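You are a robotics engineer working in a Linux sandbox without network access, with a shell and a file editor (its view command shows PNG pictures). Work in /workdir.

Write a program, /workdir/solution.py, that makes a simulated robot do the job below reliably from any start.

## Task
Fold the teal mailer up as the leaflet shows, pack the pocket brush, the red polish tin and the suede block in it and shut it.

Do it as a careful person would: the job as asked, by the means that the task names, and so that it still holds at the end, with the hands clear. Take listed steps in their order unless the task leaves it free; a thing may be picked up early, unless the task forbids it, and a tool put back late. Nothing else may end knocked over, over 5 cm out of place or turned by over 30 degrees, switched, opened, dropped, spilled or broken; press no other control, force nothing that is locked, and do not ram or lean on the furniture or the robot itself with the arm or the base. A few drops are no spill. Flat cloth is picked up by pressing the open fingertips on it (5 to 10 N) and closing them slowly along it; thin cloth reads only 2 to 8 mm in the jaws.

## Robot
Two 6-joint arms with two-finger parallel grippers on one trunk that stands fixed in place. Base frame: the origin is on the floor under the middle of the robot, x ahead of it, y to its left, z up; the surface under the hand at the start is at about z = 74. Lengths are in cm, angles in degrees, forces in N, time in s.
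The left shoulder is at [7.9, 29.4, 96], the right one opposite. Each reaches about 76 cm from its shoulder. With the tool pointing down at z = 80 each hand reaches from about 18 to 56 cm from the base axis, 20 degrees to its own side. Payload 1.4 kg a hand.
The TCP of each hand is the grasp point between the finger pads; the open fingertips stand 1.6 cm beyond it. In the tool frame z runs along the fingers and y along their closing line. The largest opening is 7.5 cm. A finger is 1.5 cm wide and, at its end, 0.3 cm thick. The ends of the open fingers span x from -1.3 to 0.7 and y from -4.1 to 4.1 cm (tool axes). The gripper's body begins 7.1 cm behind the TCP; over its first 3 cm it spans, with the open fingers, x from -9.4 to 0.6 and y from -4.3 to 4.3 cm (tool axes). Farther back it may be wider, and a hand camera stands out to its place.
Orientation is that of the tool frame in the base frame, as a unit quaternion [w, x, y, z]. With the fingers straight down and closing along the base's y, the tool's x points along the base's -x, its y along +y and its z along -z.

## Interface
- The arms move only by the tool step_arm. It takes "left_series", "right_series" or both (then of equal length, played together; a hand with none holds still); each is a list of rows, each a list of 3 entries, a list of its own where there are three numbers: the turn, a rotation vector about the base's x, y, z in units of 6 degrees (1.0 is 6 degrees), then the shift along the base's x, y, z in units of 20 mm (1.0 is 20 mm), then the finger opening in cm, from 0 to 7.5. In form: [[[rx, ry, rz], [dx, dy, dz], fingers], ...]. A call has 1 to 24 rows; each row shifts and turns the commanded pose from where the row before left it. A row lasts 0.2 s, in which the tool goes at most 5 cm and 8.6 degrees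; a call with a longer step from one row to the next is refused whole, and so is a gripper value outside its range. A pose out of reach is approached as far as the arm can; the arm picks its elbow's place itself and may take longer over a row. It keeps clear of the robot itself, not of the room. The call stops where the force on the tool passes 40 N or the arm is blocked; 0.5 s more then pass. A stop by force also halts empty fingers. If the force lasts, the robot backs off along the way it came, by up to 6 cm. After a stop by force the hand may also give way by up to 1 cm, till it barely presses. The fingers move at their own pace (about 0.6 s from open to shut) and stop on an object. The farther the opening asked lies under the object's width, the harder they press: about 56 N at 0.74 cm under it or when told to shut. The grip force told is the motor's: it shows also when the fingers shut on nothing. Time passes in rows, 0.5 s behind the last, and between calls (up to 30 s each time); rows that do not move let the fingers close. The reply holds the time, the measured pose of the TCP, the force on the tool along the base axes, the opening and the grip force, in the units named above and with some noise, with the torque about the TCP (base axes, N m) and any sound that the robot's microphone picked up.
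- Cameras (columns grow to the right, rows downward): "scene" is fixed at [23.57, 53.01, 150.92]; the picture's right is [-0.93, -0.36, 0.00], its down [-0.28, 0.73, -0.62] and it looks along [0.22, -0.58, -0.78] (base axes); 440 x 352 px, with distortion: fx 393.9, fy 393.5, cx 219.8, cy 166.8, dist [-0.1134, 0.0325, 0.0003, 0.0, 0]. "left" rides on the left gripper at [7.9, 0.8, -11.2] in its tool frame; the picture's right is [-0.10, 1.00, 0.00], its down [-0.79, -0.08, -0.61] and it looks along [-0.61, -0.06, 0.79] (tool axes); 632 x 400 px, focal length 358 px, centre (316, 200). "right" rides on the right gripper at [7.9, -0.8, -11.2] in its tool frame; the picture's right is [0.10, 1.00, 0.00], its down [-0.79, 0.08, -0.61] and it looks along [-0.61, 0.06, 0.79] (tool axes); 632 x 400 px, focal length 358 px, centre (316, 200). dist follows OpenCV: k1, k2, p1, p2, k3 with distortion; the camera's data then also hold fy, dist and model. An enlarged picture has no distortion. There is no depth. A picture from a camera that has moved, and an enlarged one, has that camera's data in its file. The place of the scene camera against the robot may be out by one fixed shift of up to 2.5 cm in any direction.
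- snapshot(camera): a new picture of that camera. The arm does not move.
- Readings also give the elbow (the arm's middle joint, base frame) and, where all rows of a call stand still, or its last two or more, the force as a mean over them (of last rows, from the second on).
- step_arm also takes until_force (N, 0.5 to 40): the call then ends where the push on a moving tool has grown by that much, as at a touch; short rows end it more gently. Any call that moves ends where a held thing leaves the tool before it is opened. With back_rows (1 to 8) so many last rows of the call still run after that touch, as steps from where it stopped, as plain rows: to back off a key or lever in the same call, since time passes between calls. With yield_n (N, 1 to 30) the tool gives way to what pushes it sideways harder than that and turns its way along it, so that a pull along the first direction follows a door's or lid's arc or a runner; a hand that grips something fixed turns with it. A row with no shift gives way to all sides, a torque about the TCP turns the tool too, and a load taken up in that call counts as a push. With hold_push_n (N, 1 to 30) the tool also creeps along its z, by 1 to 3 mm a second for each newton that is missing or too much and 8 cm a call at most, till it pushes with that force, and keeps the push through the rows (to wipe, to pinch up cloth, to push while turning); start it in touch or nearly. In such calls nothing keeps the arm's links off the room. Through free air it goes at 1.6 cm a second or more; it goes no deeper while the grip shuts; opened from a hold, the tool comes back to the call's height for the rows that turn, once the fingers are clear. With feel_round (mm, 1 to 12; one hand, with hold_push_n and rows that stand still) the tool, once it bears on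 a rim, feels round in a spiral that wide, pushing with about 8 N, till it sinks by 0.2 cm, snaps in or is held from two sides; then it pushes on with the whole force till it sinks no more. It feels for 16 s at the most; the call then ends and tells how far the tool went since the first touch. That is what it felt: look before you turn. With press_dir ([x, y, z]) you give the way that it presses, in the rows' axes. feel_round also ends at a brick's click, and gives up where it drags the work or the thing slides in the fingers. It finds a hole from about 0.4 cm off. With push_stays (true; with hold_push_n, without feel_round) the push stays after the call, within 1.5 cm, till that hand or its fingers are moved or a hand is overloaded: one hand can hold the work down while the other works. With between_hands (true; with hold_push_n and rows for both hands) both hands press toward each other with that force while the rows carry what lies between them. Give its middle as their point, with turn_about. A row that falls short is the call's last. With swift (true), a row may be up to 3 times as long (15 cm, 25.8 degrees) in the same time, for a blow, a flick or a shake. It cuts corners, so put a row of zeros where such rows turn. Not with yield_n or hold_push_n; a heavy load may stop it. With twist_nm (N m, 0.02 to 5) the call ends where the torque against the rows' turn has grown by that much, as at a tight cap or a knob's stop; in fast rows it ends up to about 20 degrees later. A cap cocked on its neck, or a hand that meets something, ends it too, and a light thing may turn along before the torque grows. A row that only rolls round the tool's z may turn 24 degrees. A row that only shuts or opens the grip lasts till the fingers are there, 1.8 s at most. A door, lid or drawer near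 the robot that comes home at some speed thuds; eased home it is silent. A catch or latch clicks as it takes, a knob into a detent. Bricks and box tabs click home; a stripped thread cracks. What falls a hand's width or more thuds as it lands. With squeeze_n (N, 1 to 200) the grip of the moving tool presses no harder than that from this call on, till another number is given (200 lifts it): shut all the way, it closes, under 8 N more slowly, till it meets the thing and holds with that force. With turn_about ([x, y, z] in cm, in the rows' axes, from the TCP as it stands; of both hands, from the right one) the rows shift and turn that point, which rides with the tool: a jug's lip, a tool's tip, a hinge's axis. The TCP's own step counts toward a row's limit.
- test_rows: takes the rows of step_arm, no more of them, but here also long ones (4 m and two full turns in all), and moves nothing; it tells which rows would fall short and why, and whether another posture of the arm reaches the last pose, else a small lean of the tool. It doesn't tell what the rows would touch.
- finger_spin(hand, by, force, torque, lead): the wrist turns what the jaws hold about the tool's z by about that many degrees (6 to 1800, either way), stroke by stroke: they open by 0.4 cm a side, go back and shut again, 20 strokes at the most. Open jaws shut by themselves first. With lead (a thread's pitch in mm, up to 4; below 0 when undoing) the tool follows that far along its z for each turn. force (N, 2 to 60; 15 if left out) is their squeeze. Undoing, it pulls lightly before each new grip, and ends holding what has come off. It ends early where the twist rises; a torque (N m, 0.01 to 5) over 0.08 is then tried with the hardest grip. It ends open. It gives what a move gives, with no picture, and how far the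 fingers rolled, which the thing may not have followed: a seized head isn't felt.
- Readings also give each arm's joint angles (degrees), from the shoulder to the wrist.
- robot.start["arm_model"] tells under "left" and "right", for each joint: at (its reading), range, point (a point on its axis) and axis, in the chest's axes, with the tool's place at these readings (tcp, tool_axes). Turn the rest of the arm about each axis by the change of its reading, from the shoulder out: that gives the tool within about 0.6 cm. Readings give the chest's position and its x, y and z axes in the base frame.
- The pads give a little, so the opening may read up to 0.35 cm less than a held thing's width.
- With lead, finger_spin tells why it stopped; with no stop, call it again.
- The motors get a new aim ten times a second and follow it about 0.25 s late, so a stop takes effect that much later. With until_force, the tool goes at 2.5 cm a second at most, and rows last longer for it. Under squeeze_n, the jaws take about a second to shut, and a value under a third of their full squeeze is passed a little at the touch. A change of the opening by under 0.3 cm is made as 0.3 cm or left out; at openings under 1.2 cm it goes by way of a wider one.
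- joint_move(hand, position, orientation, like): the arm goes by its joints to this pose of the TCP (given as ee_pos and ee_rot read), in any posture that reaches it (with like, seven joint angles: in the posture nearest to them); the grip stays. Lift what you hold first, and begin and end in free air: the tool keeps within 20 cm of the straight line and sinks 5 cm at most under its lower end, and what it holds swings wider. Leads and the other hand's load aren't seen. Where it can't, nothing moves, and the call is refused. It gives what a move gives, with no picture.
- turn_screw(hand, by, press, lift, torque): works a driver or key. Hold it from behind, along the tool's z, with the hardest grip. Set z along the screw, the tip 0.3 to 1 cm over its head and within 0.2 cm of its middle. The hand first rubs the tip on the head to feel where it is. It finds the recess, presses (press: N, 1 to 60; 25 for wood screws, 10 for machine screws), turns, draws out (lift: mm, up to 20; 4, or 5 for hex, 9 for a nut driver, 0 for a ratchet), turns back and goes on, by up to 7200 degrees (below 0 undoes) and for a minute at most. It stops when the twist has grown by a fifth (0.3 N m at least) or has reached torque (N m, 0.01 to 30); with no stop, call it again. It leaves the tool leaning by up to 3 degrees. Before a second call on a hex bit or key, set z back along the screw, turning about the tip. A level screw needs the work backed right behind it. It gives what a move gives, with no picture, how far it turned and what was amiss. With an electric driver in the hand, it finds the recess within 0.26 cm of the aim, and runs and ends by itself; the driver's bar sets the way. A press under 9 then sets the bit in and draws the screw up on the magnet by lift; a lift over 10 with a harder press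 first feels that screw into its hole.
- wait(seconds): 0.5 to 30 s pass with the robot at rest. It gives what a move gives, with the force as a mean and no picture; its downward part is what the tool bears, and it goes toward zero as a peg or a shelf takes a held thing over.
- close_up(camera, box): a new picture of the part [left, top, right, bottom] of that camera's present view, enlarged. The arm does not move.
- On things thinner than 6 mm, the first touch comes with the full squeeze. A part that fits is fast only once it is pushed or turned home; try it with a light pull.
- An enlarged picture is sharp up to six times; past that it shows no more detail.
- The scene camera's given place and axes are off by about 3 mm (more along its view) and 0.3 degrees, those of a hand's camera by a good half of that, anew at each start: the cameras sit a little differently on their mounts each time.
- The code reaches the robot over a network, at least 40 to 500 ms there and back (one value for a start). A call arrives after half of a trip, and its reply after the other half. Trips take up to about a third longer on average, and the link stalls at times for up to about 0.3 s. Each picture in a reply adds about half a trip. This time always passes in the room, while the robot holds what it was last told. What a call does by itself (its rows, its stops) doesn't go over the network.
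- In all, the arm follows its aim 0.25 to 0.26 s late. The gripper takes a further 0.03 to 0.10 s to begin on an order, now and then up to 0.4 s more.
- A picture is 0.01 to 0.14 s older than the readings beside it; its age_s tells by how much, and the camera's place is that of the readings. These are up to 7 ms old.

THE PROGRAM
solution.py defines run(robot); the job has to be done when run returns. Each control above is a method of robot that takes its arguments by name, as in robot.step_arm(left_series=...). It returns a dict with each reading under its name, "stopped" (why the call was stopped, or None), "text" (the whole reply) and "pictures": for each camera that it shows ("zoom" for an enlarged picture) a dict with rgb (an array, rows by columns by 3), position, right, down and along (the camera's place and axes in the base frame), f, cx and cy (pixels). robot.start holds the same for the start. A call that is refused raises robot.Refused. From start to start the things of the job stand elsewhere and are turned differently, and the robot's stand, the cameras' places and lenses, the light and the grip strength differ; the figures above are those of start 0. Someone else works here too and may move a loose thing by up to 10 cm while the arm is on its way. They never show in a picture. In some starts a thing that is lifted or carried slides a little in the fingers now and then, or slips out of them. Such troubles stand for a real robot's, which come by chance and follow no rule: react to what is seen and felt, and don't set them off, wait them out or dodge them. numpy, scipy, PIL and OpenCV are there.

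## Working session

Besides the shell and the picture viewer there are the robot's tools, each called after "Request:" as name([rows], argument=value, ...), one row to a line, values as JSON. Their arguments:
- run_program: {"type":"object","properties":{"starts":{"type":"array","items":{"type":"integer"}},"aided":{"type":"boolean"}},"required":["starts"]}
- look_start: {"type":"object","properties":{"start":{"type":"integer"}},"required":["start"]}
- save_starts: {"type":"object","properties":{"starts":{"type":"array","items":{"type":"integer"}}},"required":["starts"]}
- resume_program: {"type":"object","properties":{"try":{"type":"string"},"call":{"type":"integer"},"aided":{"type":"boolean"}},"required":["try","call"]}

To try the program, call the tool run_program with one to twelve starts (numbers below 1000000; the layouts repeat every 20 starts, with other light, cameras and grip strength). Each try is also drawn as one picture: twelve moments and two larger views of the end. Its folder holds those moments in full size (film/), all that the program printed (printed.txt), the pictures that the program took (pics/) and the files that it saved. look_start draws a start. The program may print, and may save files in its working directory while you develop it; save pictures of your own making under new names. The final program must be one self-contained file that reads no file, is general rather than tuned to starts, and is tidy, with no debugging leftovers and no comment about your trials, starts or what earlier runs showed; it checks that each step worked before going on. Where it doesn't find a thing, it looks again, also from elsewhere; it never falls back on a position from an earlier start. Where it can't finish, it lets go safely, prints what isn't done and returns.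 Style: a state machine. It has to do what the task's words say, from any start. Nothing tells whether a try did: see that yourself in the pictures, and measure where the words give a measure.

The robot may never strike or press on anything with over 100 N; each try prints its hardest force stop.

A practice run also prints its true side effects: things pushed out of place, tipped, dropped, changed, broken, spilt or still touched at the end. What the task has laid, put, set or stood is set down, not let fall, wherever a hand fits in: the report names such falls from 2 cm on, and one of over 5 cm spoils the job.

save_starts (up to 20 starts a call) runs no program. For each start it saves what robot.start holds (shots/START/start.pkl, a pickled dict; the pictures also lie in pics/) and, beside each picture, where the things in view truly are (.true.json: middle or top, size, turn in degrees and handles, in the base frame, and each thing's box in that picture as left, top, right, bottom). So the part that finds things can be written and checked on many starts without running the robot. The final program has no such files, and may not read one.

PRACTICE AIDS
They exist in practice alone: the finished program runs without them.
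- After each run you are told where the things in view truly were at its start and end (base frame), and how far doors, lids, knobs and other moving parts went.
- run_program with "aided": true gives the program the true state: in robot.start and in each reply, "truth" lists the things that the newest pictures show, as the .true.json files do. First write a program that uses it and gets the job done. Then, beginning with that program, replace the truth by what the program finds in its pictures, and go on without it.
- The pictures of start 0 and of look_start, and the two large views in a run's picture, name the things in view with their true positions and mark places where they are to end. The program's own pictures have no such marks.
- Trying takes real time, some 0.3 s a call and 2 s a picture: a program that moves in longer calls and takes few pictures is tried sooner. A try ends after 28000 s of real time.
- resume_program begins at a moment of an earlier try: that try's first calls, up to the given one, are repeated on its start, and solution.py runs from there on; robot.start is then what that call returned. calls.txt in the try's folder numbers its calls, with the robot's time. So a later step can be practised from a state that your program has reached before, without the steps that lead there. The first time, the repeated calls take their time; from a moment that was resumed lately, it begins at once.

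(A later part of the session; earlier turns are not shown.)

```bash
cd /workdir; cat dev/src/h_fold.py; cat dev/sk4.py
```

```text
# ---------------------------------------------------------------- front and back wall

BOX_PLACE = {'x': 43.0, 'y': 0.0}
BACK_CREASE, FRONT_CREASE = vec(4.85, 0, 0.1), vec(-4.85, 0, CARD / 2)
WALL = 5.16


def lift_off(bench, hand):
    bench.back_off(hand, 10, rise=1.0)


def press_down(bench, hand, spot, R, force):
    """Holds the blank down with a fingertip."""
    spot = spot + (CARD + lowest_corner(R)) * Z
    bench.fly(hand, spot - 10 * R[:, 2], R, 0)
    bench.take_hold(hand, 'floor', lift_off)
    bench.go(hand, Stop(spot + 0.5 * Z))
    bench.go(hand, Stop(spot, push=-force * Z), PAUSE, pace=0.5)


def claw_front(bench, hand, top=25):
    """Lifts the front wall's edge off the table: one finger bears on the floor while the other claws at the edge."""
    side = bench.lid_side
    span, heel = WALL + 0.9, vec(-3.95, -2.5 * side, CARD)
    R, down = pointing(-Z, side * Y), -19 * Z
    toward_heel = np.sign(R[:, 1] @ X)

    def pose(angle, gap, lift=0.0):
        tilt = turn(angle * Y)
        return heel - tilt @ X * gap / 2 + lift * Z, tilt @ R

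    bench.fly(hand, pose(-1.3, span + 0.7, 8)[0], R, span + 0.7)
    hand.finger = toward_heel * (span + 0.7) * 0.15
    bench.go(hand, Stop(*pose(-1.3, span + 0.7, 0.4)), Stop(*pose(-1.3, span + 0.7), push=down), pace=1.5)
    bench.go(hand, Stop(*pose(-1.3, span), span - 0.8), PAUSE, PAUSE, PAUSE, pace=0.1, squeeze_n=12)
    hand.finger = toward_heel * span / 2
    bench.go(hand, *(Stop(*pose(angle, span - 0.1), span - 1) for angle in np.linspace(-1.3, top, 5)[1:]), pace=1)
    bench.go(hand, Stop(*pose(top, OPEN), OPEN, -3 * Z), Stop(*pose(0.8 * top, OPEN, 1.5), push=NO_PUSH),
             Stop(*pose(0, OPEN, 8.5)), pace=1.5, squeeze_n=FULL_SQUEEZE)
    bench.expect({'front': max(9, bench.mailer['front'])})


def loosen_front(bench):
    hand = bench.hands[-bench.lid_side]
    bench.home(bench.other(hand))
    claw_front(bench, hand)


def loosen_back(bench):
    """Bends the back crease by lifting the front end; let go, the blank rocks back and the lid stands up."""
    side = bench.lid_side
    holder, lifter = bench.hands[side], bench.hands[-side]
    blade, b = slanted(-X, 55, side * Y), -2.5 * side
    press_down(bench, holder, 7 * X, slanted(X, 40, side * Y), 14)
    edge = vec(-4.85 - WALL, b, -0.05)
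    bench.fly(lifter, edge - 1.3 * X + 2 * Z - 5 * blade[:, 2], blade, 0)
    bench.go(lifter, Stop(edge - 1.3 * X + 1.2 * Z), Stop(edge - 1.3 * X), pace=1)
    bench.go(lifter, Stop(edge + 0.7 * X), pace=0.6)
    arc = Arc(BACK_CREASE + b * Y, -X, Z, ramp([0, 15], [14.1, 13.8]), blade, 0.25)
    bench.sweep(lifter, arc, (0, 15, 30, 48), ramp([0, 15, 30], [4, 20, 12]))
    bench.go(lifter, *arc.stops(48, 10, step=15), Stop(vec(-12, b, 2.5)), Stop(vec(-13, b, 6)))
    bench.release(holder)
    bench.expect({'back': 17})


def lid_end_height(mailer):
    return mailer.points(np.array([list(PANELS).index('tuck')]), vec(24, 0, 0)[None])[0, 2] - TABLE


def raise_back(bench):
    """Folds the back wall far over, so that it springs back to upright."""
    side, start = bench.lid_side, bench.mailer['back']
    lifter, holder = bench.hands[side], bench.hands[-side]
    blade, foot = slanted(X, 55, side * Y), slanted(-X, 60, side * Y)
    arc = Arc(BACK_CREASE, X, Z, ramp([0, 50, 75, 115], [17, 17, 12, 4.5]), blade, 0.25)

    def slide_out(bench, hand):
        bench.go(hand, Stop(push=NO_PUSH), Stop(vec(-4.8, 0, 1.2)), Stop(vec(-4.8, 0, 1.2) - 12 * foot[:, 2]))

    bench.home(lifter)
    bench.fly(holder, vec(-3.8, 0, 4) - 6 * foot[:, 2], foot, 0)
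    bench.take_hold(holder, 'floor', slide_out)
    bench.go(holder, Stop(vec(-3.3, 0, 4)), Stop(vec(-3.8, 0, 0.7)), pace=1)
    bench.go(holder, Stop(vec(-3.8, 0, 0.45), push=-10 * Z))
    if start < 40:
        height = min(2.0, lid_end_height(bench.mailer) - 1.8)
        bench.fly(lifter, vec(26, 0, height + 1), blade, 0)
        bench.go(lifter, Stop(vec(21.5, 0, height)))
        angles = [10, 30, 50, 75, 95, 115, 139]
    else:
        bench.fly(lifter, arc.place(start - 25), blade, 0)
        angles = [start - 25] + [angle for angle in (75, 95, 115, 139) if angle > start - 15]
    bench.expect({'back': 100})
    bench.sweep(lifter, arc, angles, ramp([15, 40], [0, 11]), gain=0.3, most=11)
    bench.go(lifter, Stop(push=vec(-1.5, 0, -3)))
    bench.release(holder)
    try:
        for first, last in ((139, 150), (150, 158), (158, 167)):
            bench.go(lifter, *arc.stops(first, last, ramp([135, 142, 150, 160, 167], [12, 18, 50, 95, 120]),
                                        ramp([135, 148, 160], [1.2, 3.5, 4]), step=4), pace=1.5)
    except Halted:
        pass
    back = arc._replace(radius=4.3)
    bench.go(lifter, *back.stops(160, 70, step=18), Stop(vec(10, 0, 5)), Stop(vec(14, 0, 7)))
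    bench.expect({'back': 92, 'lid': 4, part(LEFT, 'back ear'): -42, part(RIGHT, 'back ear'): -42})


def on_front(angle, height, b):
    return FRONT_CREASE + vec(-height * cos(angle), b, height * sin(angle))


def carry(bench, hand, goal):
    """Slides the mailer, which the hand holds, to the goal."""
    held, (place, R) = bench.holds[hand], hand.goal
    place, R = held.mailer.axes.T @ (place - held.mailer.place), held.mailer.axes.T @ R
    steps = steps_to(bench.mailer, goal)
    way = on_the_way(held.mailer, steps, 7)[1:]
    bench.body.play({hand: hand.line([Stop(mailer.at(place), mailer.axes @ R) for mailer in way], 2, 7.5)})
    bench.holds[hand], bench.mailer = held._replace(mailer=way[-1]), bench.mailer.moved(steps)


def raise_front(bench):
    """Pinches the front wall, stands it up and swings the mailer round by it, its front to the robot."""
    side, start = bench.lid_side, bench.mailer['front']
    hand, b, gap = bench.hands[-side], -3 * side, 2.5

    def pinch(angle, height=3.7):
        return on_front(angle, height, b), slanted(-X, 90 - angle, side * Y)

    def slip_off(bench, hand):
        bench.go(hand, Stop(*pinch(70), push=NO_PUSH), Stop(*pinch(60), 3), PAUSE, PAUSE, Stop(*pinch(60, 10)),
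                 squeeze_n=FULL_SQUEEZE)

    bench.home(bench.other(hand))
    if start < 25:
        start, R, up = 29, pinch(29)[1], vec(sin(29), 0, cos(29))
        lower_tip = [vec(a, b, z) + gap / 2 * up for a, z in ((-11.5, 2), (-11.5, 1.2), (-11.3, 0.05), (-8.9, 0.05))]
        bench.fly(hand, lower_tip[0] - 4 * R[:, 2], R, gap)
        bench.go(hand, Stop(lower_tip[1]), Stop(lower_tip[2]), pace=1)
        bench.go(hand, Stop(lower_tip[3]), pace=0.6)
        bench.go(hand, Stop(on_front(20, 3.8, b) + 0.5 * up, opening=1.2), Stop(*pinch(29), 0), PAUSE, PAUSE, PAUSE,
                 squeeze_n=40)
    else:
        start = max(start, 40)
        bench.fly(hand, *pinch(start, 10), 3.5)
        bench.go(hand, Stop(*pinch(start)), Stop(opening=0), *[PAUSE] * 4, squeeze_n=40)
    bench.take_hold(hand, 'front edge', slip_off)
    bench.go(hand, *(Stop(*pinch(angle), push=-3 * Z) for angle in np.linspace(start, 103, 11)[1:]),
             Stop(*pinch(90), push=NO_PUSH))
    bench.expect({'front': 90})
    carry(bench, hand, Mailer({**BOX_PLACE, 'heading': 15 * side}))
    bench.release(hand)
    bench.expect({'front': 52})


def front_grip(hand, angle):
    return (on_front(angle, 1.1, 5.3 * hand.side),
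            turn((angle - 90) * Y) @ leaning(0, 20 * hand.side, hand.side * Y))


def tilt_front(bench, hand, first, last):
    bench.go(hand, *(Stop(*front_grip(hand, angle), push=-12 * Z) for angle in np.linspace(first, last, 5)[1:]), PAUSE)
    bench.expect({'front': last})


def hold_front(bench, hand):
    """Holds the mailer down by the foot of its front wall, with that wall upright and square to the robot."""
    def slip_off(bench, hand):
        rest = 85 if bench.locked else 68
        place, R = front_grip(hand, rest)
        bench.go(hand, Stop(push=-3 * Z), Stop(place, R, push=NO_PUSH), Stop(opening=2), Stop(place + 0.3 * Z, opening=3.5),
                 PAUSE, Stop(place - 8 * R[:, 2]), squeeze_n=FULL_SQUEEZE)
        bench.expect({'front': 90 if bench.locked else 55})

    if bench.holds_by(hand, 'front'):
        return
    if bench.holds:
        free_hands(bench)
        bench.look(hand, {'front': (30, 95)})
    start = np.clip(bench.mailer['front'] + 5, 55, 90)
    place, R = front_grip(hand, start)
    bench.fly(hand, place - 8 * R[:, 2], R, 4)
    bench.take_hold(hand, 'front', slip_off)
    bench.go(hand, Stop(place + 0.3 * Z))
    bench.go(hand, Stop(place, opening=2), Stop(opening=0), PAUSE, PAUSE, PAUSE, squeeze_n=25)
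    bench.go(hand, *(Stop(*front_grip(hand, angle), push=-3 * Z) for angle in np.linspace(start, 90, 5)[1:]))
    bench.expect({'front': 90})
    square = Mailer({**BOX_PLACE, 'heading': 0})
    if np.abs(square.points()[CARD_PANEL == 0] - bench.mailer.points()[CARD_PANEL == 0]).max() > 1:
        bench.go(hand, Stop(push=NO_PUSH))
        carry(bench, hand, square)
    bench.go(hand, Stop(push=-12 * Z), PAUSE)
    bench.look(bench.other(hand))


def free_hands(bench):
    for hand in list(bench.holds):
        bench.release(hand)
        bench.home(hand)


# ---------------------------------------------------------------- ears and side walls

SIDE_WALL = ('outer', 'top', 'inner')


def wall_grip(hand):
    return vec(-0.6, 7.84 * hand.side, 2.6), leaning(-28, 0, -X)


def hold_wall(bench, hand):
    """Holds the mailer down by the finished side wall on the hand's side."""
    place, R = wall_grip(hand)

    def slip_off(bench, hand):
        bench.go(hand, Stop(push=NO_PUSH), Stop(opening=2.5), PAUSE, PAUSE, Stop(place - 7 * R[:, 2]),
                 squeeze_n=FULL_SQUEEZE)

    if bench.holds_by(hand, 'wall'):
        return
    free_hands(bench)
    bench.fly(hand, place - 6 * R[:, 2], R, 3)
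    bench.take_hold(hand, 'wall', slip_off)
    bench.go(hand, Stop(place), Stop(opening=0), PAUSE, PAUSE, PAUSE, squeeze_n=20)
    bench.go(hand, Stop(push=-11 * Z), PAUSE)
    bench.look(bench.other(hand))


def hold_for(bench, side):
    """Has the other hand hold the mailer for work on this side."""
    (hold_wall if part(-side, 'outer') in bench.locked else hold_front)(bench, bench.hands[-side])


def push_ear(bench, hand, wall, R, angles, moment):
    side, inward = hand.side, X if wall == 'front' else -X
    arc = Arc(vec(0, 7.84 * side, 1.6) - 4.85 * inward, side * Y, inward, 3.3, R, 0.4)
    bench.fly(hand, arc.place(angles[0]) + 5 * side * Y + 3 * Z, value_at(angles[0], R), 0)
    bench.go(hand, Stop(arc.place(angles[0])))
    bench.sweep(hand, arc, angles, moment, gain=0.3, most=4)
    rest = angles[-1] / 2
    bench.go(hand, *arc.stops(angles[-1], rest - 15, step=20), Stop(arc.place(rest - 15) + 3 * side * Y + 2 * Z))
    bench.expect({part(side, f'{wall} ear'): rest})


def fold_ear(bench, side, wall):
    """Folds an ear far over, so that it springs back to nearly square."""
    def blade(angle):
        out = level(side * np.interp(angle, [0, 90, 168], [100, 85, 80]))
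        return slanted(out, 45, out)

    hold_for(bench, side)
    hand, now = bench.hands[side], bench.mailer[part(side, f'{wall} ear')]
    if wall == 'front':
        push_ear(bench, hand, wall, blade, (min(now - 30, 20), 45, 90, 157), ramp([-10, 10, 40], [0, 4, 3.5]))
        return
    if now < 40:
        push_ear(bench, hand, wall, leaning(0, 55 * side, -X), (min(now, 0) - 38, 0, 50, 105),
                 ramp([-50, -20, 40], [0, 4, 3.5]))
    push_ear(bench, hand, wall, turn(-30 * Y) @ leaning(0, 47 * side, -X) @ turn(90 * side * Z), (20, 90, 157),
             ramp([45, 75], [0, 3.5]))


def roll_wall(bench, side):
    """Stands the outer wall up and rolls the inner wall over the ears and down inside."""
    def at(b, z, a=0.0):
        return vec(a, b * side, z)

    hold_for(bench, side)
    hand, holder = bench.hands[side], bench.hands[-side]
    by_front = bench.holds_by(holder, 'front')
    blade = slanted(side * Y, 55, -X)
    arc = Arc(at(8.08, 0.1), side * Y, Z, 7.1, blade, 0.0)
    if bench.mailer[part(side, 'outer')] < 20:
        grip, R = front_grip(holder, 90) if by_front else wall_grip(holder)
        lift, roll = (1.0, 3) if by_front else (0.6, 4)
        bench.fly(hand, at(21, 2, -1.5) - 5 * blade[:, 2], blade, 0)
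        bench.go(hand, Stop(at(20.5, 1.5, -1.5)), Stop(at(20.2, 0.3, -1.5)), pace=1.5)
        bench.go(holder, Stop(push=NO_PUSH), Stop(grip + lift * Z, turn(roll * side * X) @ R), PAUSE, pace=0.3)
        bench.go(hand, Stop(at(17.9, 0.3, -1.5)), Stop(at(17.6, 1.7, -1)), pace=1)
        bench.go(holder, Stop(grip, R), Stop(push=-12 * Z), pace=0.3)
        if by_front:
            tilt_front(bench, holder, 90, 78)
        bench.go(hand, Stop(at(16.8, 2.6), push=at(-1.5, 1.5)), Stop(at(15.6, 2.3), push=at(-2.5, 1)),
                 Stop(at(14.9, 2.2), push=at(-2.5, 1.5)), pace=0.7)
        angles = (17, 40, 70, 90)
    else:
        arc = arc._replace(radius=4.5)
        bench.fly(hand, arc.place(12) + 6 * side * Y + Z, blade, 0)
        bench.go(hand, Stop(arc.place(12)))
        if by_front:
            tilt_front(bench, holder, 90, 78)
        angles = (12, 50, 90)
    bench.expect({part(side, 'outer'): 90})
    bench.sweep(hand, arc, angles, ramp([20, 40, 70], [14, 10, 10]), most=12)
    if by_front:
        tilt_front(bench, holder, 78, 91)

    jaws = leaning(-28, 0, -X)
    inner_finger = np.sign(jaws[:, 1] @ at(-1, 0))

    def tip(b, z, gap, push=NO_PUSH, R=jaws):
        return Stop(at(b, z, -0.3) - inner_finger * gap / 2 * R[:, 1], R, gap, push)

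    bench.go(hand, tip(9.5, 7.6, 0, R=leaning(-15, 35 * side, -X)), tip(10.8, 8.5, 0), tip(10.8, 8.5, OPEN), PAUSE,
             pace=1)
    hand.finger = inner_finger * OPEN / 2
    bench.go(hand, tip(8, 8.8, OPEN, at(-2, 0)), tip(5.8, 8.2, OPEN, at(-2, -1)), PAUSE, tip(4.3, 6.2, OPEN, at(-1, -2)),
             PAUSE, tip(4.5, 4, OPEN, at(0, -2.3)), PAUSE, tip(5.1, 2.4, OPEN, at(1, -2)), PAUSE, pace=1)
    hand.finger = 0.0
    bench.expect({part(side, name): 90 for name in (*SIDE_WALL, 'front ear', 'back ear')})
    bench.go(hand, Stop(at(8.2, 2, -0.3), opening=5, push=-Z), PAUSE, Stop(at(7.2, 1.6, -0.3), None, 2.6, NO_PUSH),
             PAUSE, PAUSE, squeeze_n=10)
    lock_wall(bench, hand, jaws)


def lock_wall(bench, hand, jaws):
    """Squeezes the rolled wall while dragging it down, then presses on its top, so that its tab clicks home."""
    def at(b, z):
        return vec(-0.3, b * hand.side, z)

    bench.go(hand, Stop(at(7.6, 2.2), opening=1.2), PAUSE, Stop(at(7.85, 2.2), opening=0), PAUSE, PAUSE, PAUSE,
             squeeze_n=8)
    bench.go(hand, Stop(at(7.85, 1.8), push=-6 * Z), Stop(at(7.85, 1.5), push=-8 * Z), pace=0.3)
    for squeeze in (14, 22, 35):
        bench.go(hand, PAUSE, PAUSE, PAUSE, squeeze_n=squeeze)
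    bench.go(hand, Stop(push=NO_PUSH), Stop(opening=2.5), PAUSE, PAUSE, Stop(at(7.85, 2.2) - 7 * jaws[:, 2]),
             squeeze_n=FULL_SQUEEZE)
    top = at(7.84, 5.3 + lowest_corner(jaws))
    bench.go(hand, Stop(top + 2 * Z, opening=0), PAUSE, PAUSE, Stop(top + 0.4 * Z))
    bench.go(hand, Stop(top, push=-14 * Z), PAUSE, Stop(push=NO_PUSH), Stop(top + 4 * Z), pace=0.8)
def lid_frame(L,BW=89):
    """hinge, direction up the lid, inward normal"""
    t=BW-90+L; return V(4.85+5.19*cos(BW),0,.08+5.19*sin(BW)),V(-sin(t),0,cos(t)),V(-cos(t),0,-sin(t))
def tuck_pose(s,L,phi,ln=75,r=1.9,b=4.6):
    H,u,n=lid_frame(L); d=u*cos(phi)+n*sin(phi)
    return H+9.39*u+r*d+b*s*Y,pointing(-s*Y*sin(ln)-d*cos(ln),-d)
def wing_pose(s,L,t,r,g,ln=65,uu=5.8,cam=1):
    H,u,n=lid_frame(L); p=H+uu*u+(7.25+r*cos(t))*s*Y+r*sin(t)*n
    return p-g/2*n,pointing(-s*Y*sin(ln)-u*cos(ln),-u*cam),g
def vee_pose(h,L,phi,r=3.5,r1=None,b=0):
    H,u,n=lid_frame(L); d=u*cos(phi)+n*sin(phi); apex=H+9.39*u+b*Y
    p1=apex-(r1 or r)*u-.1*n; p2=apex+r*d-.1*(n*cos(phi)-u*sin(phi)); c=unit(p1-p2); z=np.cross(Y,c)
    return (p1+p2)/2,pointing(z if z[2]<0 else -z,h.side*Y),np.linalg.norm(p1-p2)
def lid_now(A): return 0 if DRY[0] else A.truth('lid')-A.truth('back wall')+89+0*89
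def lid_frame(L,BW=89):
    t=BW-90+L; return V(4.85+5.19*cos(BW),0,.08+5.19*sin(BW)),V(-sin(t),0,cos(t)),V(-cos(t),0,-sin(t))
def wing(A,s,L=0,ln=52,uu=5.4,cam=-1,r=2.8,S=12):
    h=A.H[s]; H,u,n=lid_frame(L); A.touch=('lid','tuck',part(s,'wing')); g=3.3; k=np.sign(wing_pose(s,L,0,r,g,ln,uu,cam)[1][:,1]@n)
    P=lambda t,r=r,g=g: wing_pose(s,L,t,r,g,ln,uu,cam); F=lambda t,M=5: M/r*(n*cos(t)-s*Y*sin(t))
    p,T,_=P(-35); h.finger=k*g/2
    A.fly(h,(p+6*s*Y+2*Z,T,g)); A.go(h,(p,)); A.show('behind',h)
    for ts in ((-10,15,30,45),(60,75,90)):
        A.go(h,*[(*P(t),F(t)*(t>0)) for t in ts],pace=1); A.show(ts[-1],h)
    A.go(h,(P(90)[0]-2.3*s*Y,None,None,F(125)*.7),pace=.8); A.show('in',h); h.finger=0
    p=H+uu*u+4.7*s*Y
    A.go(h,*[(p+(gg/2-.3*(gg>0))*n,None,gg,0*Z) for gg in (2.6,1.9,1.2,0,0,0,0)],squeeze_n=S); A.show('shut',h); A.folds[part(s,'wing')]=170
def unwing(A,s,L=0):
    h=A.H[s]; H,u,n=lid_frame(L); p,T=A.at(h); p=(h.goal[0]-A.o)@A.M
    A.go(h,*[(p+gg/2*n*.8,None,gg) for gg in (1.3,2.5,3.7,5,6.2,6.2)],squeeze_n=200); A.show('open',h)
    A.go(h,(p+2.5*n+9*s*Y+3*Z,)); A.show('free'); A.touch=(); A.folds[part(s,'wing')]=95
def tuck(A,s,L=0,top=120,ln=52):
    h=A.H[s]; H,u,n=lid_frame(L); C=H+9.39*u+3.5*s*Y; T=pointing(-s*Y*sin(ln)-Z*cos(ln),-Z); A.touch=('tuck','lid'); h.finger=0
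    at=lambda t,r: C+r*(u*cos(t)+n*sin(t))
    A.fly(h,(at(-35,3.6)+7*s*Y+2*Z,T,0)); A.go(h,(at(-35,3.6),)); A.show('behind',h)
    sweep(A,h,C,u,n,[-20,30,60,90,top],3.5,T,ramp([-10,15],[0,8]),thick=.6,step=12,adapt=.3)
    A.go(h,*arc(C,u,n,3.7,top,40,T,0,step=20,thick=.6),(at(25,4)+7*s*Y+4*Z,),pace=2); A.show('free'); A.touch=(); A.folds['tuck']=top/2
def boxed(A):
    A.folds.update({'front':90,'back':88}); A.folds.update({part(k,n):90 for k in (1,-1) for n in ('outer','top','inner','front ear','back ear')})
    if DRY[0]: A.o=V(44,-1.5,74); A.M=np.eye(3)
def creep(A,h,hinge,out,up,t0,top,r,T,M,thick=.25,step=15,Mmax=30,radial=0):
    t=t0; f=lambda v,t: v(t) if callable(v) else v; k=0; tries=0
    while t<top-.1 and tries<25:
        t1=min(top,t+step); tries+=1
        A.go(h,*arc(hinge,out,up,r,t,t1,T,lambda t:f(M,t)+k,radial,thick=thick,step=8),pace=1.5)
        n=A.M@(out*cos(t1+90)+up*sin(t1+90)); lag=(h.goal[0]-h.pose[0])@n
        A.show('%d M%.0f lag%.1f'%(t1,f(M,t1)+k,lag),h)
        k=np.clip(k+.7*lag/(n@compliance(h)@n)*f(r,t1),-f(M,t1)*.6,Mmax-f(M,t1))
        t=t1-max(0,np.degrees((lag-.3)/f(r,t1)))
def tuck(A,s,L=0,top=120,ln=52):
    h=A.H[s]; H,u,n=lid_frame(L); C=H+9.39*u+2.5*s*Y; T=pointing(-s*Y*sin(ln)-Z*cos(ln),-Z); A.touch=('tuck','lid'); h.finger=0
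    at=lambda t,r: C+r*(u*cos(t)+n*sin(t))
    A.fly(h,(at(-35,3.6)+7*s*Y+2*Z,T,0)); A.go(h,(at(-35,3.6),)); A.show('behind',h)
    creep(A,h,C,u,n,-20,top,3.6,T,ramp([-10,15],[0,12]),thick=.5,step=18)
    A.go(h,*arc(C,u,n,3.7,top,40,T,0,step=20,thick=.6),(at(25,4)+7*s*Y+4*Z,),pace=2); A.show('free'); A.touch=(); A.folds['tuck']=top/2
def unwing(A,s,L=0):
    h=A.H[s]; H,u,n=lid_frame(L); p=(h.goal[0]-A.o)@A.M
    A.go(h,(None,None,None,0*Z),*[(p+gg/2*n*.8,None,gg) for gg in (1.3,2.5,3.7,5,6.2,6.2)],squeeze_n=200); A.show('open',h)
    A.go(h,(p+2.5*n+9*s*Y+3*Z,)); A.show('free'); A.touch=(); A.folds[part(s,'wing')]=95
def nod(A,s,L0,top=45,L1=20,ln=52,uu=5.4):
    h=A.H[s]; T=lambda L: wing_pose(s,L,0,0,0,ln,uu,-1)[1]
    def P(L,F): H,u,n=lid_frame(L); return H+uu*u+4.7*s*Y,turn(-.5*(L-L0)*Y)@T(L0),None,F
    for L in (12,20,30,top): A.go(h,P(L,-6*Z+1*lid_frame(L)[2]*(L<25) if L<25 else -2.5*Z),(None,)); A.show('nod %d'%L,h)
    A.go(h,P(30,-2*Z),P(L1,0*Z)); A.show('back',h); A.folds['lid']=L1
def vee(h,p1,p2,b=0):
    c=unit(p1-p2); z=np.cross(Y,c); return (p1+p2)/2+b*Y,pointing((z if z[2]<0 else -z)*cos(20)-h.side*Y*sin(20),h.side*Y),min(7.5,np.linalg.norm(p1-p2))
def shut(A,h,L0,phi0):
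    h.finger=0; A.touch=('lid','tuck','left wing','right wing')
    def on_lid(L,uu): H,u,n=lid_frame(L); return H+uu*u-.25*n
    H,u,n=lid_frame(L0); c=H+9.39*u+3.4*(u*cos(phi0)+n*sin(phi0)); end=V(-3.9,0,6.5)
    def key(k):
        p2=c+(end-c)*k; d=p2-H; D=np.linalg.norm(d); phi=np.degrees(np.arccos(np.clip((D*D-9.39**2-3.4**2)/(2*9.39*3.4),-1,1)))
        L=bearing([d[2],-d[0]])-bearing([9.39+3.4*cos(phi),3.4*sin(phi)])+1
        l=max(10,min(25,L+phi/2-90)); Hh,uu,nn=lid_frame(L); e=V(cos(l),0,sin(l)); g=min(7,((Hh-.25*nn-p2)@nn)/(e@nn)+1.2*(1-k)**2)
        return vee(h,p2+g*e,p2),L,phi
    (p,T,g),*_=key(0); A.fly(h,(p+3*Z,T,g)); A.go(h,(p+.5*Z,)); A.show('over',h)
    for ks in ((0,.12,.25),(.37,.5),(.62,.75),(.87,1,1)):
        A.go(h,*[(*key(k)[0],-2*Z*k**.5) for k in ks],pace=.7); A.show('k%.2f L%.0f phi%.0f g%.1f'%(ks[-1],*key(ks[-1])[1:],key(ks[-1])[0][2]),h)
    A.snap(h.name)
    for L in (66,73): A.go(h,vee(h,on_lid(L,6),end),(None,),pace=.5); A.show('in %d'%L,h)
    p1=on_lid(73,6); e=V(cos(25),0,sin(-12)); A.go(h,vee(h,p1,p1-5*V(cos(5),0,sin(5))),(None,),(None,),vee(h,p1,p1-5*V(cos(8),0,-sin(8)))); A.show('opened',h)
    for L in (80,86,91): p1=on_lid(L,6.5); A.go(h,vee(h,p1,p1-5*V(cos(8),0,-sin(8))),(None,),pace=.5); A.show('down %d'%L,h)
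    A.go(h,(None,None,None,-7*Z),(None,)); A.show('pressed',h)
    A.go(h,(None,None,None,0*Z),(V(-3,0,12),),pace=.7); A.show('free'); A.touch=()
```

```bash
cd /workdir; ls dev/old dev/old/*; cat dev/lib.py dev/fake.py dev/b.sh dev/v.sh
```

```text
dev/old/b.sh
dev/old/base0.py
dev/old/base1.py
dev/old/e1.py
dev/old/e2.py
dev/old/e3.py
dev/old/e4.py
dev/old/fric.py
dev/old/fric2.py
dev/old/fric3.py
dev/old/stiff.py
dev/old/stiff2.py
dev/old/stiff3.py
dev/old/x1.py
dev/old/x10.py
dev/old/x11.py
dev/old/x12.py
dev/old/x13.py
dev/old/x14.py
dev/old/x15.py
dev/old/x2.py
dev/old/x2b.py
dev/old/x3.py
dev/old/x4.py
dev/old/x5.py
dev/old/x6.py
dev/old/x7.py
dev/old/x8.py
dev/old/x9.py
dev/old/x_harness.py

dev/old:
b.sh
base0.py
base1.py
e1.py
e2.py
e3.py
e4.py
fric.py
fric2.py
fric3.py
src
stiff.py
stiff2.py
stiff3.py
x1.py
x10.py
x11.py
x12.py
x13.py
x14.py
x15.py
x2.py
x2b.py
x3.py
x4.py
x5.py
x6.py
x7.py
x8.py
x9.py
x_harness.py

dev/old/src:
a_base.py
b_mailer.py
c_room.py
x_harness.py
import glob,pickle,sys,os,time
for _f in sorted(glob.glob('/workdir/dev/src/[a-w]_*.py')): exec(compile(open(_f).read(),_f,'exec'))
np.set_printoptions(precision=2,suppress=True,linewidth=170)
def classes(p):
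    im=np.full(p.rgb.shape,128,np.uint8)
    for m,c in ((p.backdrop,(230,230,230)),(p.wood,(190,150,100)),(p.dark,(30,30,30)),(p.teal,(0,140,140)),(p.red,(255,0,0)),(p.yellow,(255,255,0))): im[m]=c
    im[p.hidden]=im[p.hidden]//2+np.uint8([60,0,120]); return im
def sheet(ims,cols,sc=1,out='view/a.png'):
    ims=list(ims); ims+=[np.zeros_like(ims[0])]*(-len(ims)%cols)
    cv2.imwrite('/workdir/'+out,cv2.resize(np.vstack([np.hstack(ims[i:i+cols]) for i in range(0,len(ims),cols)]),None,fx=sc,fy=sc,interpolation=cv2.INTER_AREA)[...,::-1])
def overlay(p,m,text=''):
    im=p.rgb.copy(); e=Edges(p,m,3)
    for u,o,f,v in zip(p.pixels(m.points(e.panel,e.place)),e.outline,e.found,e.in_view):
        cv2.circle(im,np.int32(np.clip(u,-999,999)+.5).tolist(),1,((0,255,0) if o else (255,255,0)) if f else (255,0,0) if v else (255,0,255),-1)
    cv2.putText(im,text,(4,390),0,.55,(255,255,0),1); return im
def load_survey(run):
    T,D=pickle.load(open(f'/workdir/runs/{run}/survey.pkl','rb')); st=pickle.load(open(f'/workdir/shots/{run.split("start")[1]}/start.pkl','rb'))
    H={s:Hand(s,st) for s in (1,-1)}; C={s:Camera(H[s],st['pictures'][H[s].name]) for s in H}
    return T,H,C,[Picture(C[s],shot,7.49,arm_balls(H[-s],*o[-s])) for s,q,r,shot,o in D if s]
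import pickle,sys,os,json,glob,numpy as np
from scipy.spatial.transform import Rotation as Ro
class Fake:
    Refused=type('Refused',(Exception,),{})
    def __init__(s,n):
        s.start=pickle.load(open(f'/workdir/shots/{n}/start.pkl','rb')); T={}
        for f in glob.glob(f'/workdir/shots/{n}/pics/*.true.json'):
            d=json.load(open(f))
            for t in (d if isinstance(d,list) else d.get('things',d)): T[t['name']]=t
        s.start['truth']=list(T.values()); s.r=dict(s.start); s.rows=0
    def step_arm(s,**k):
        r=s.r=dict(s.r,pictures={})
        for h in ('left','right'):
            for w,d,g in k.get(h+'_series',[]):
                assert np.linalg.norm(w)*6<=8.6 and np.linalg.norm(d)*2<=5 and 0<=g<=7.5,(w,d,g)
                r[h+'_ee_pos']=np.array(r[h+'_ee_pos'])+2*np.array(d); r[h+'_finger_gap']=g
                r[h+'_ee_rot']=np.roll((Ro.from_rotvec(6*np.array(w),degrees=True)*Ro.from_quat(np.roll(r[h+'_ee_rot'],-1))).as_quat(),1)
        s.rows+=max(len(k.get(h+'_series',[])) for h in ('left','right'))+3
        return r
    def snapshot(s,camera): return {'pictures':{camera:s.start['pictures'][camera]},'stopped':None}
if __name__=='__main__':
    os.chdir('/tmp'); g={}; exec(compile(open('/workdir/solution.py').read(),'solution.py','exec'),g)
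    for n in sys.argv[1:]: f=Fake(int(n)); g['run'](f); print(n,'rows',f.rows,end='; ')
#!/bin/bash
cd /workdir; (cat dev/src/[a-w]_*.py; python3 - $RES <<'P'
import sys,glob,pickle
a=sys.argv[1:]; print('RESUMED=%r; RES0=%s'%((pickle.load(open(glob.glob('runs/%s_*/told.pkl'%a[0])[0],'rb'))[int(a[1])],a[1]) if a else (None,0)))
P
cat dev/src/x_harness.py dev/skills.py dev/sk2.py dev/sk3.py dev/sk4.py dev/$1.py; echo "run=safely(run)") > solution.py; python3 -c "import ast;ast.parse(open('solution.py').read())"
#!/bin/bash
# v.sh cols scale : log + montage of last run
cd /workdir; R=$(ls -d runs/* | tail -1); cut -c1-${W:-230} $R/log.txt; P=$(ls $R/pics/*.png | grep -v /000_); [ -n "$P" ] && python3 dev/mont.py view/a.png ${1:-3} ${2:-1} $P; true
```

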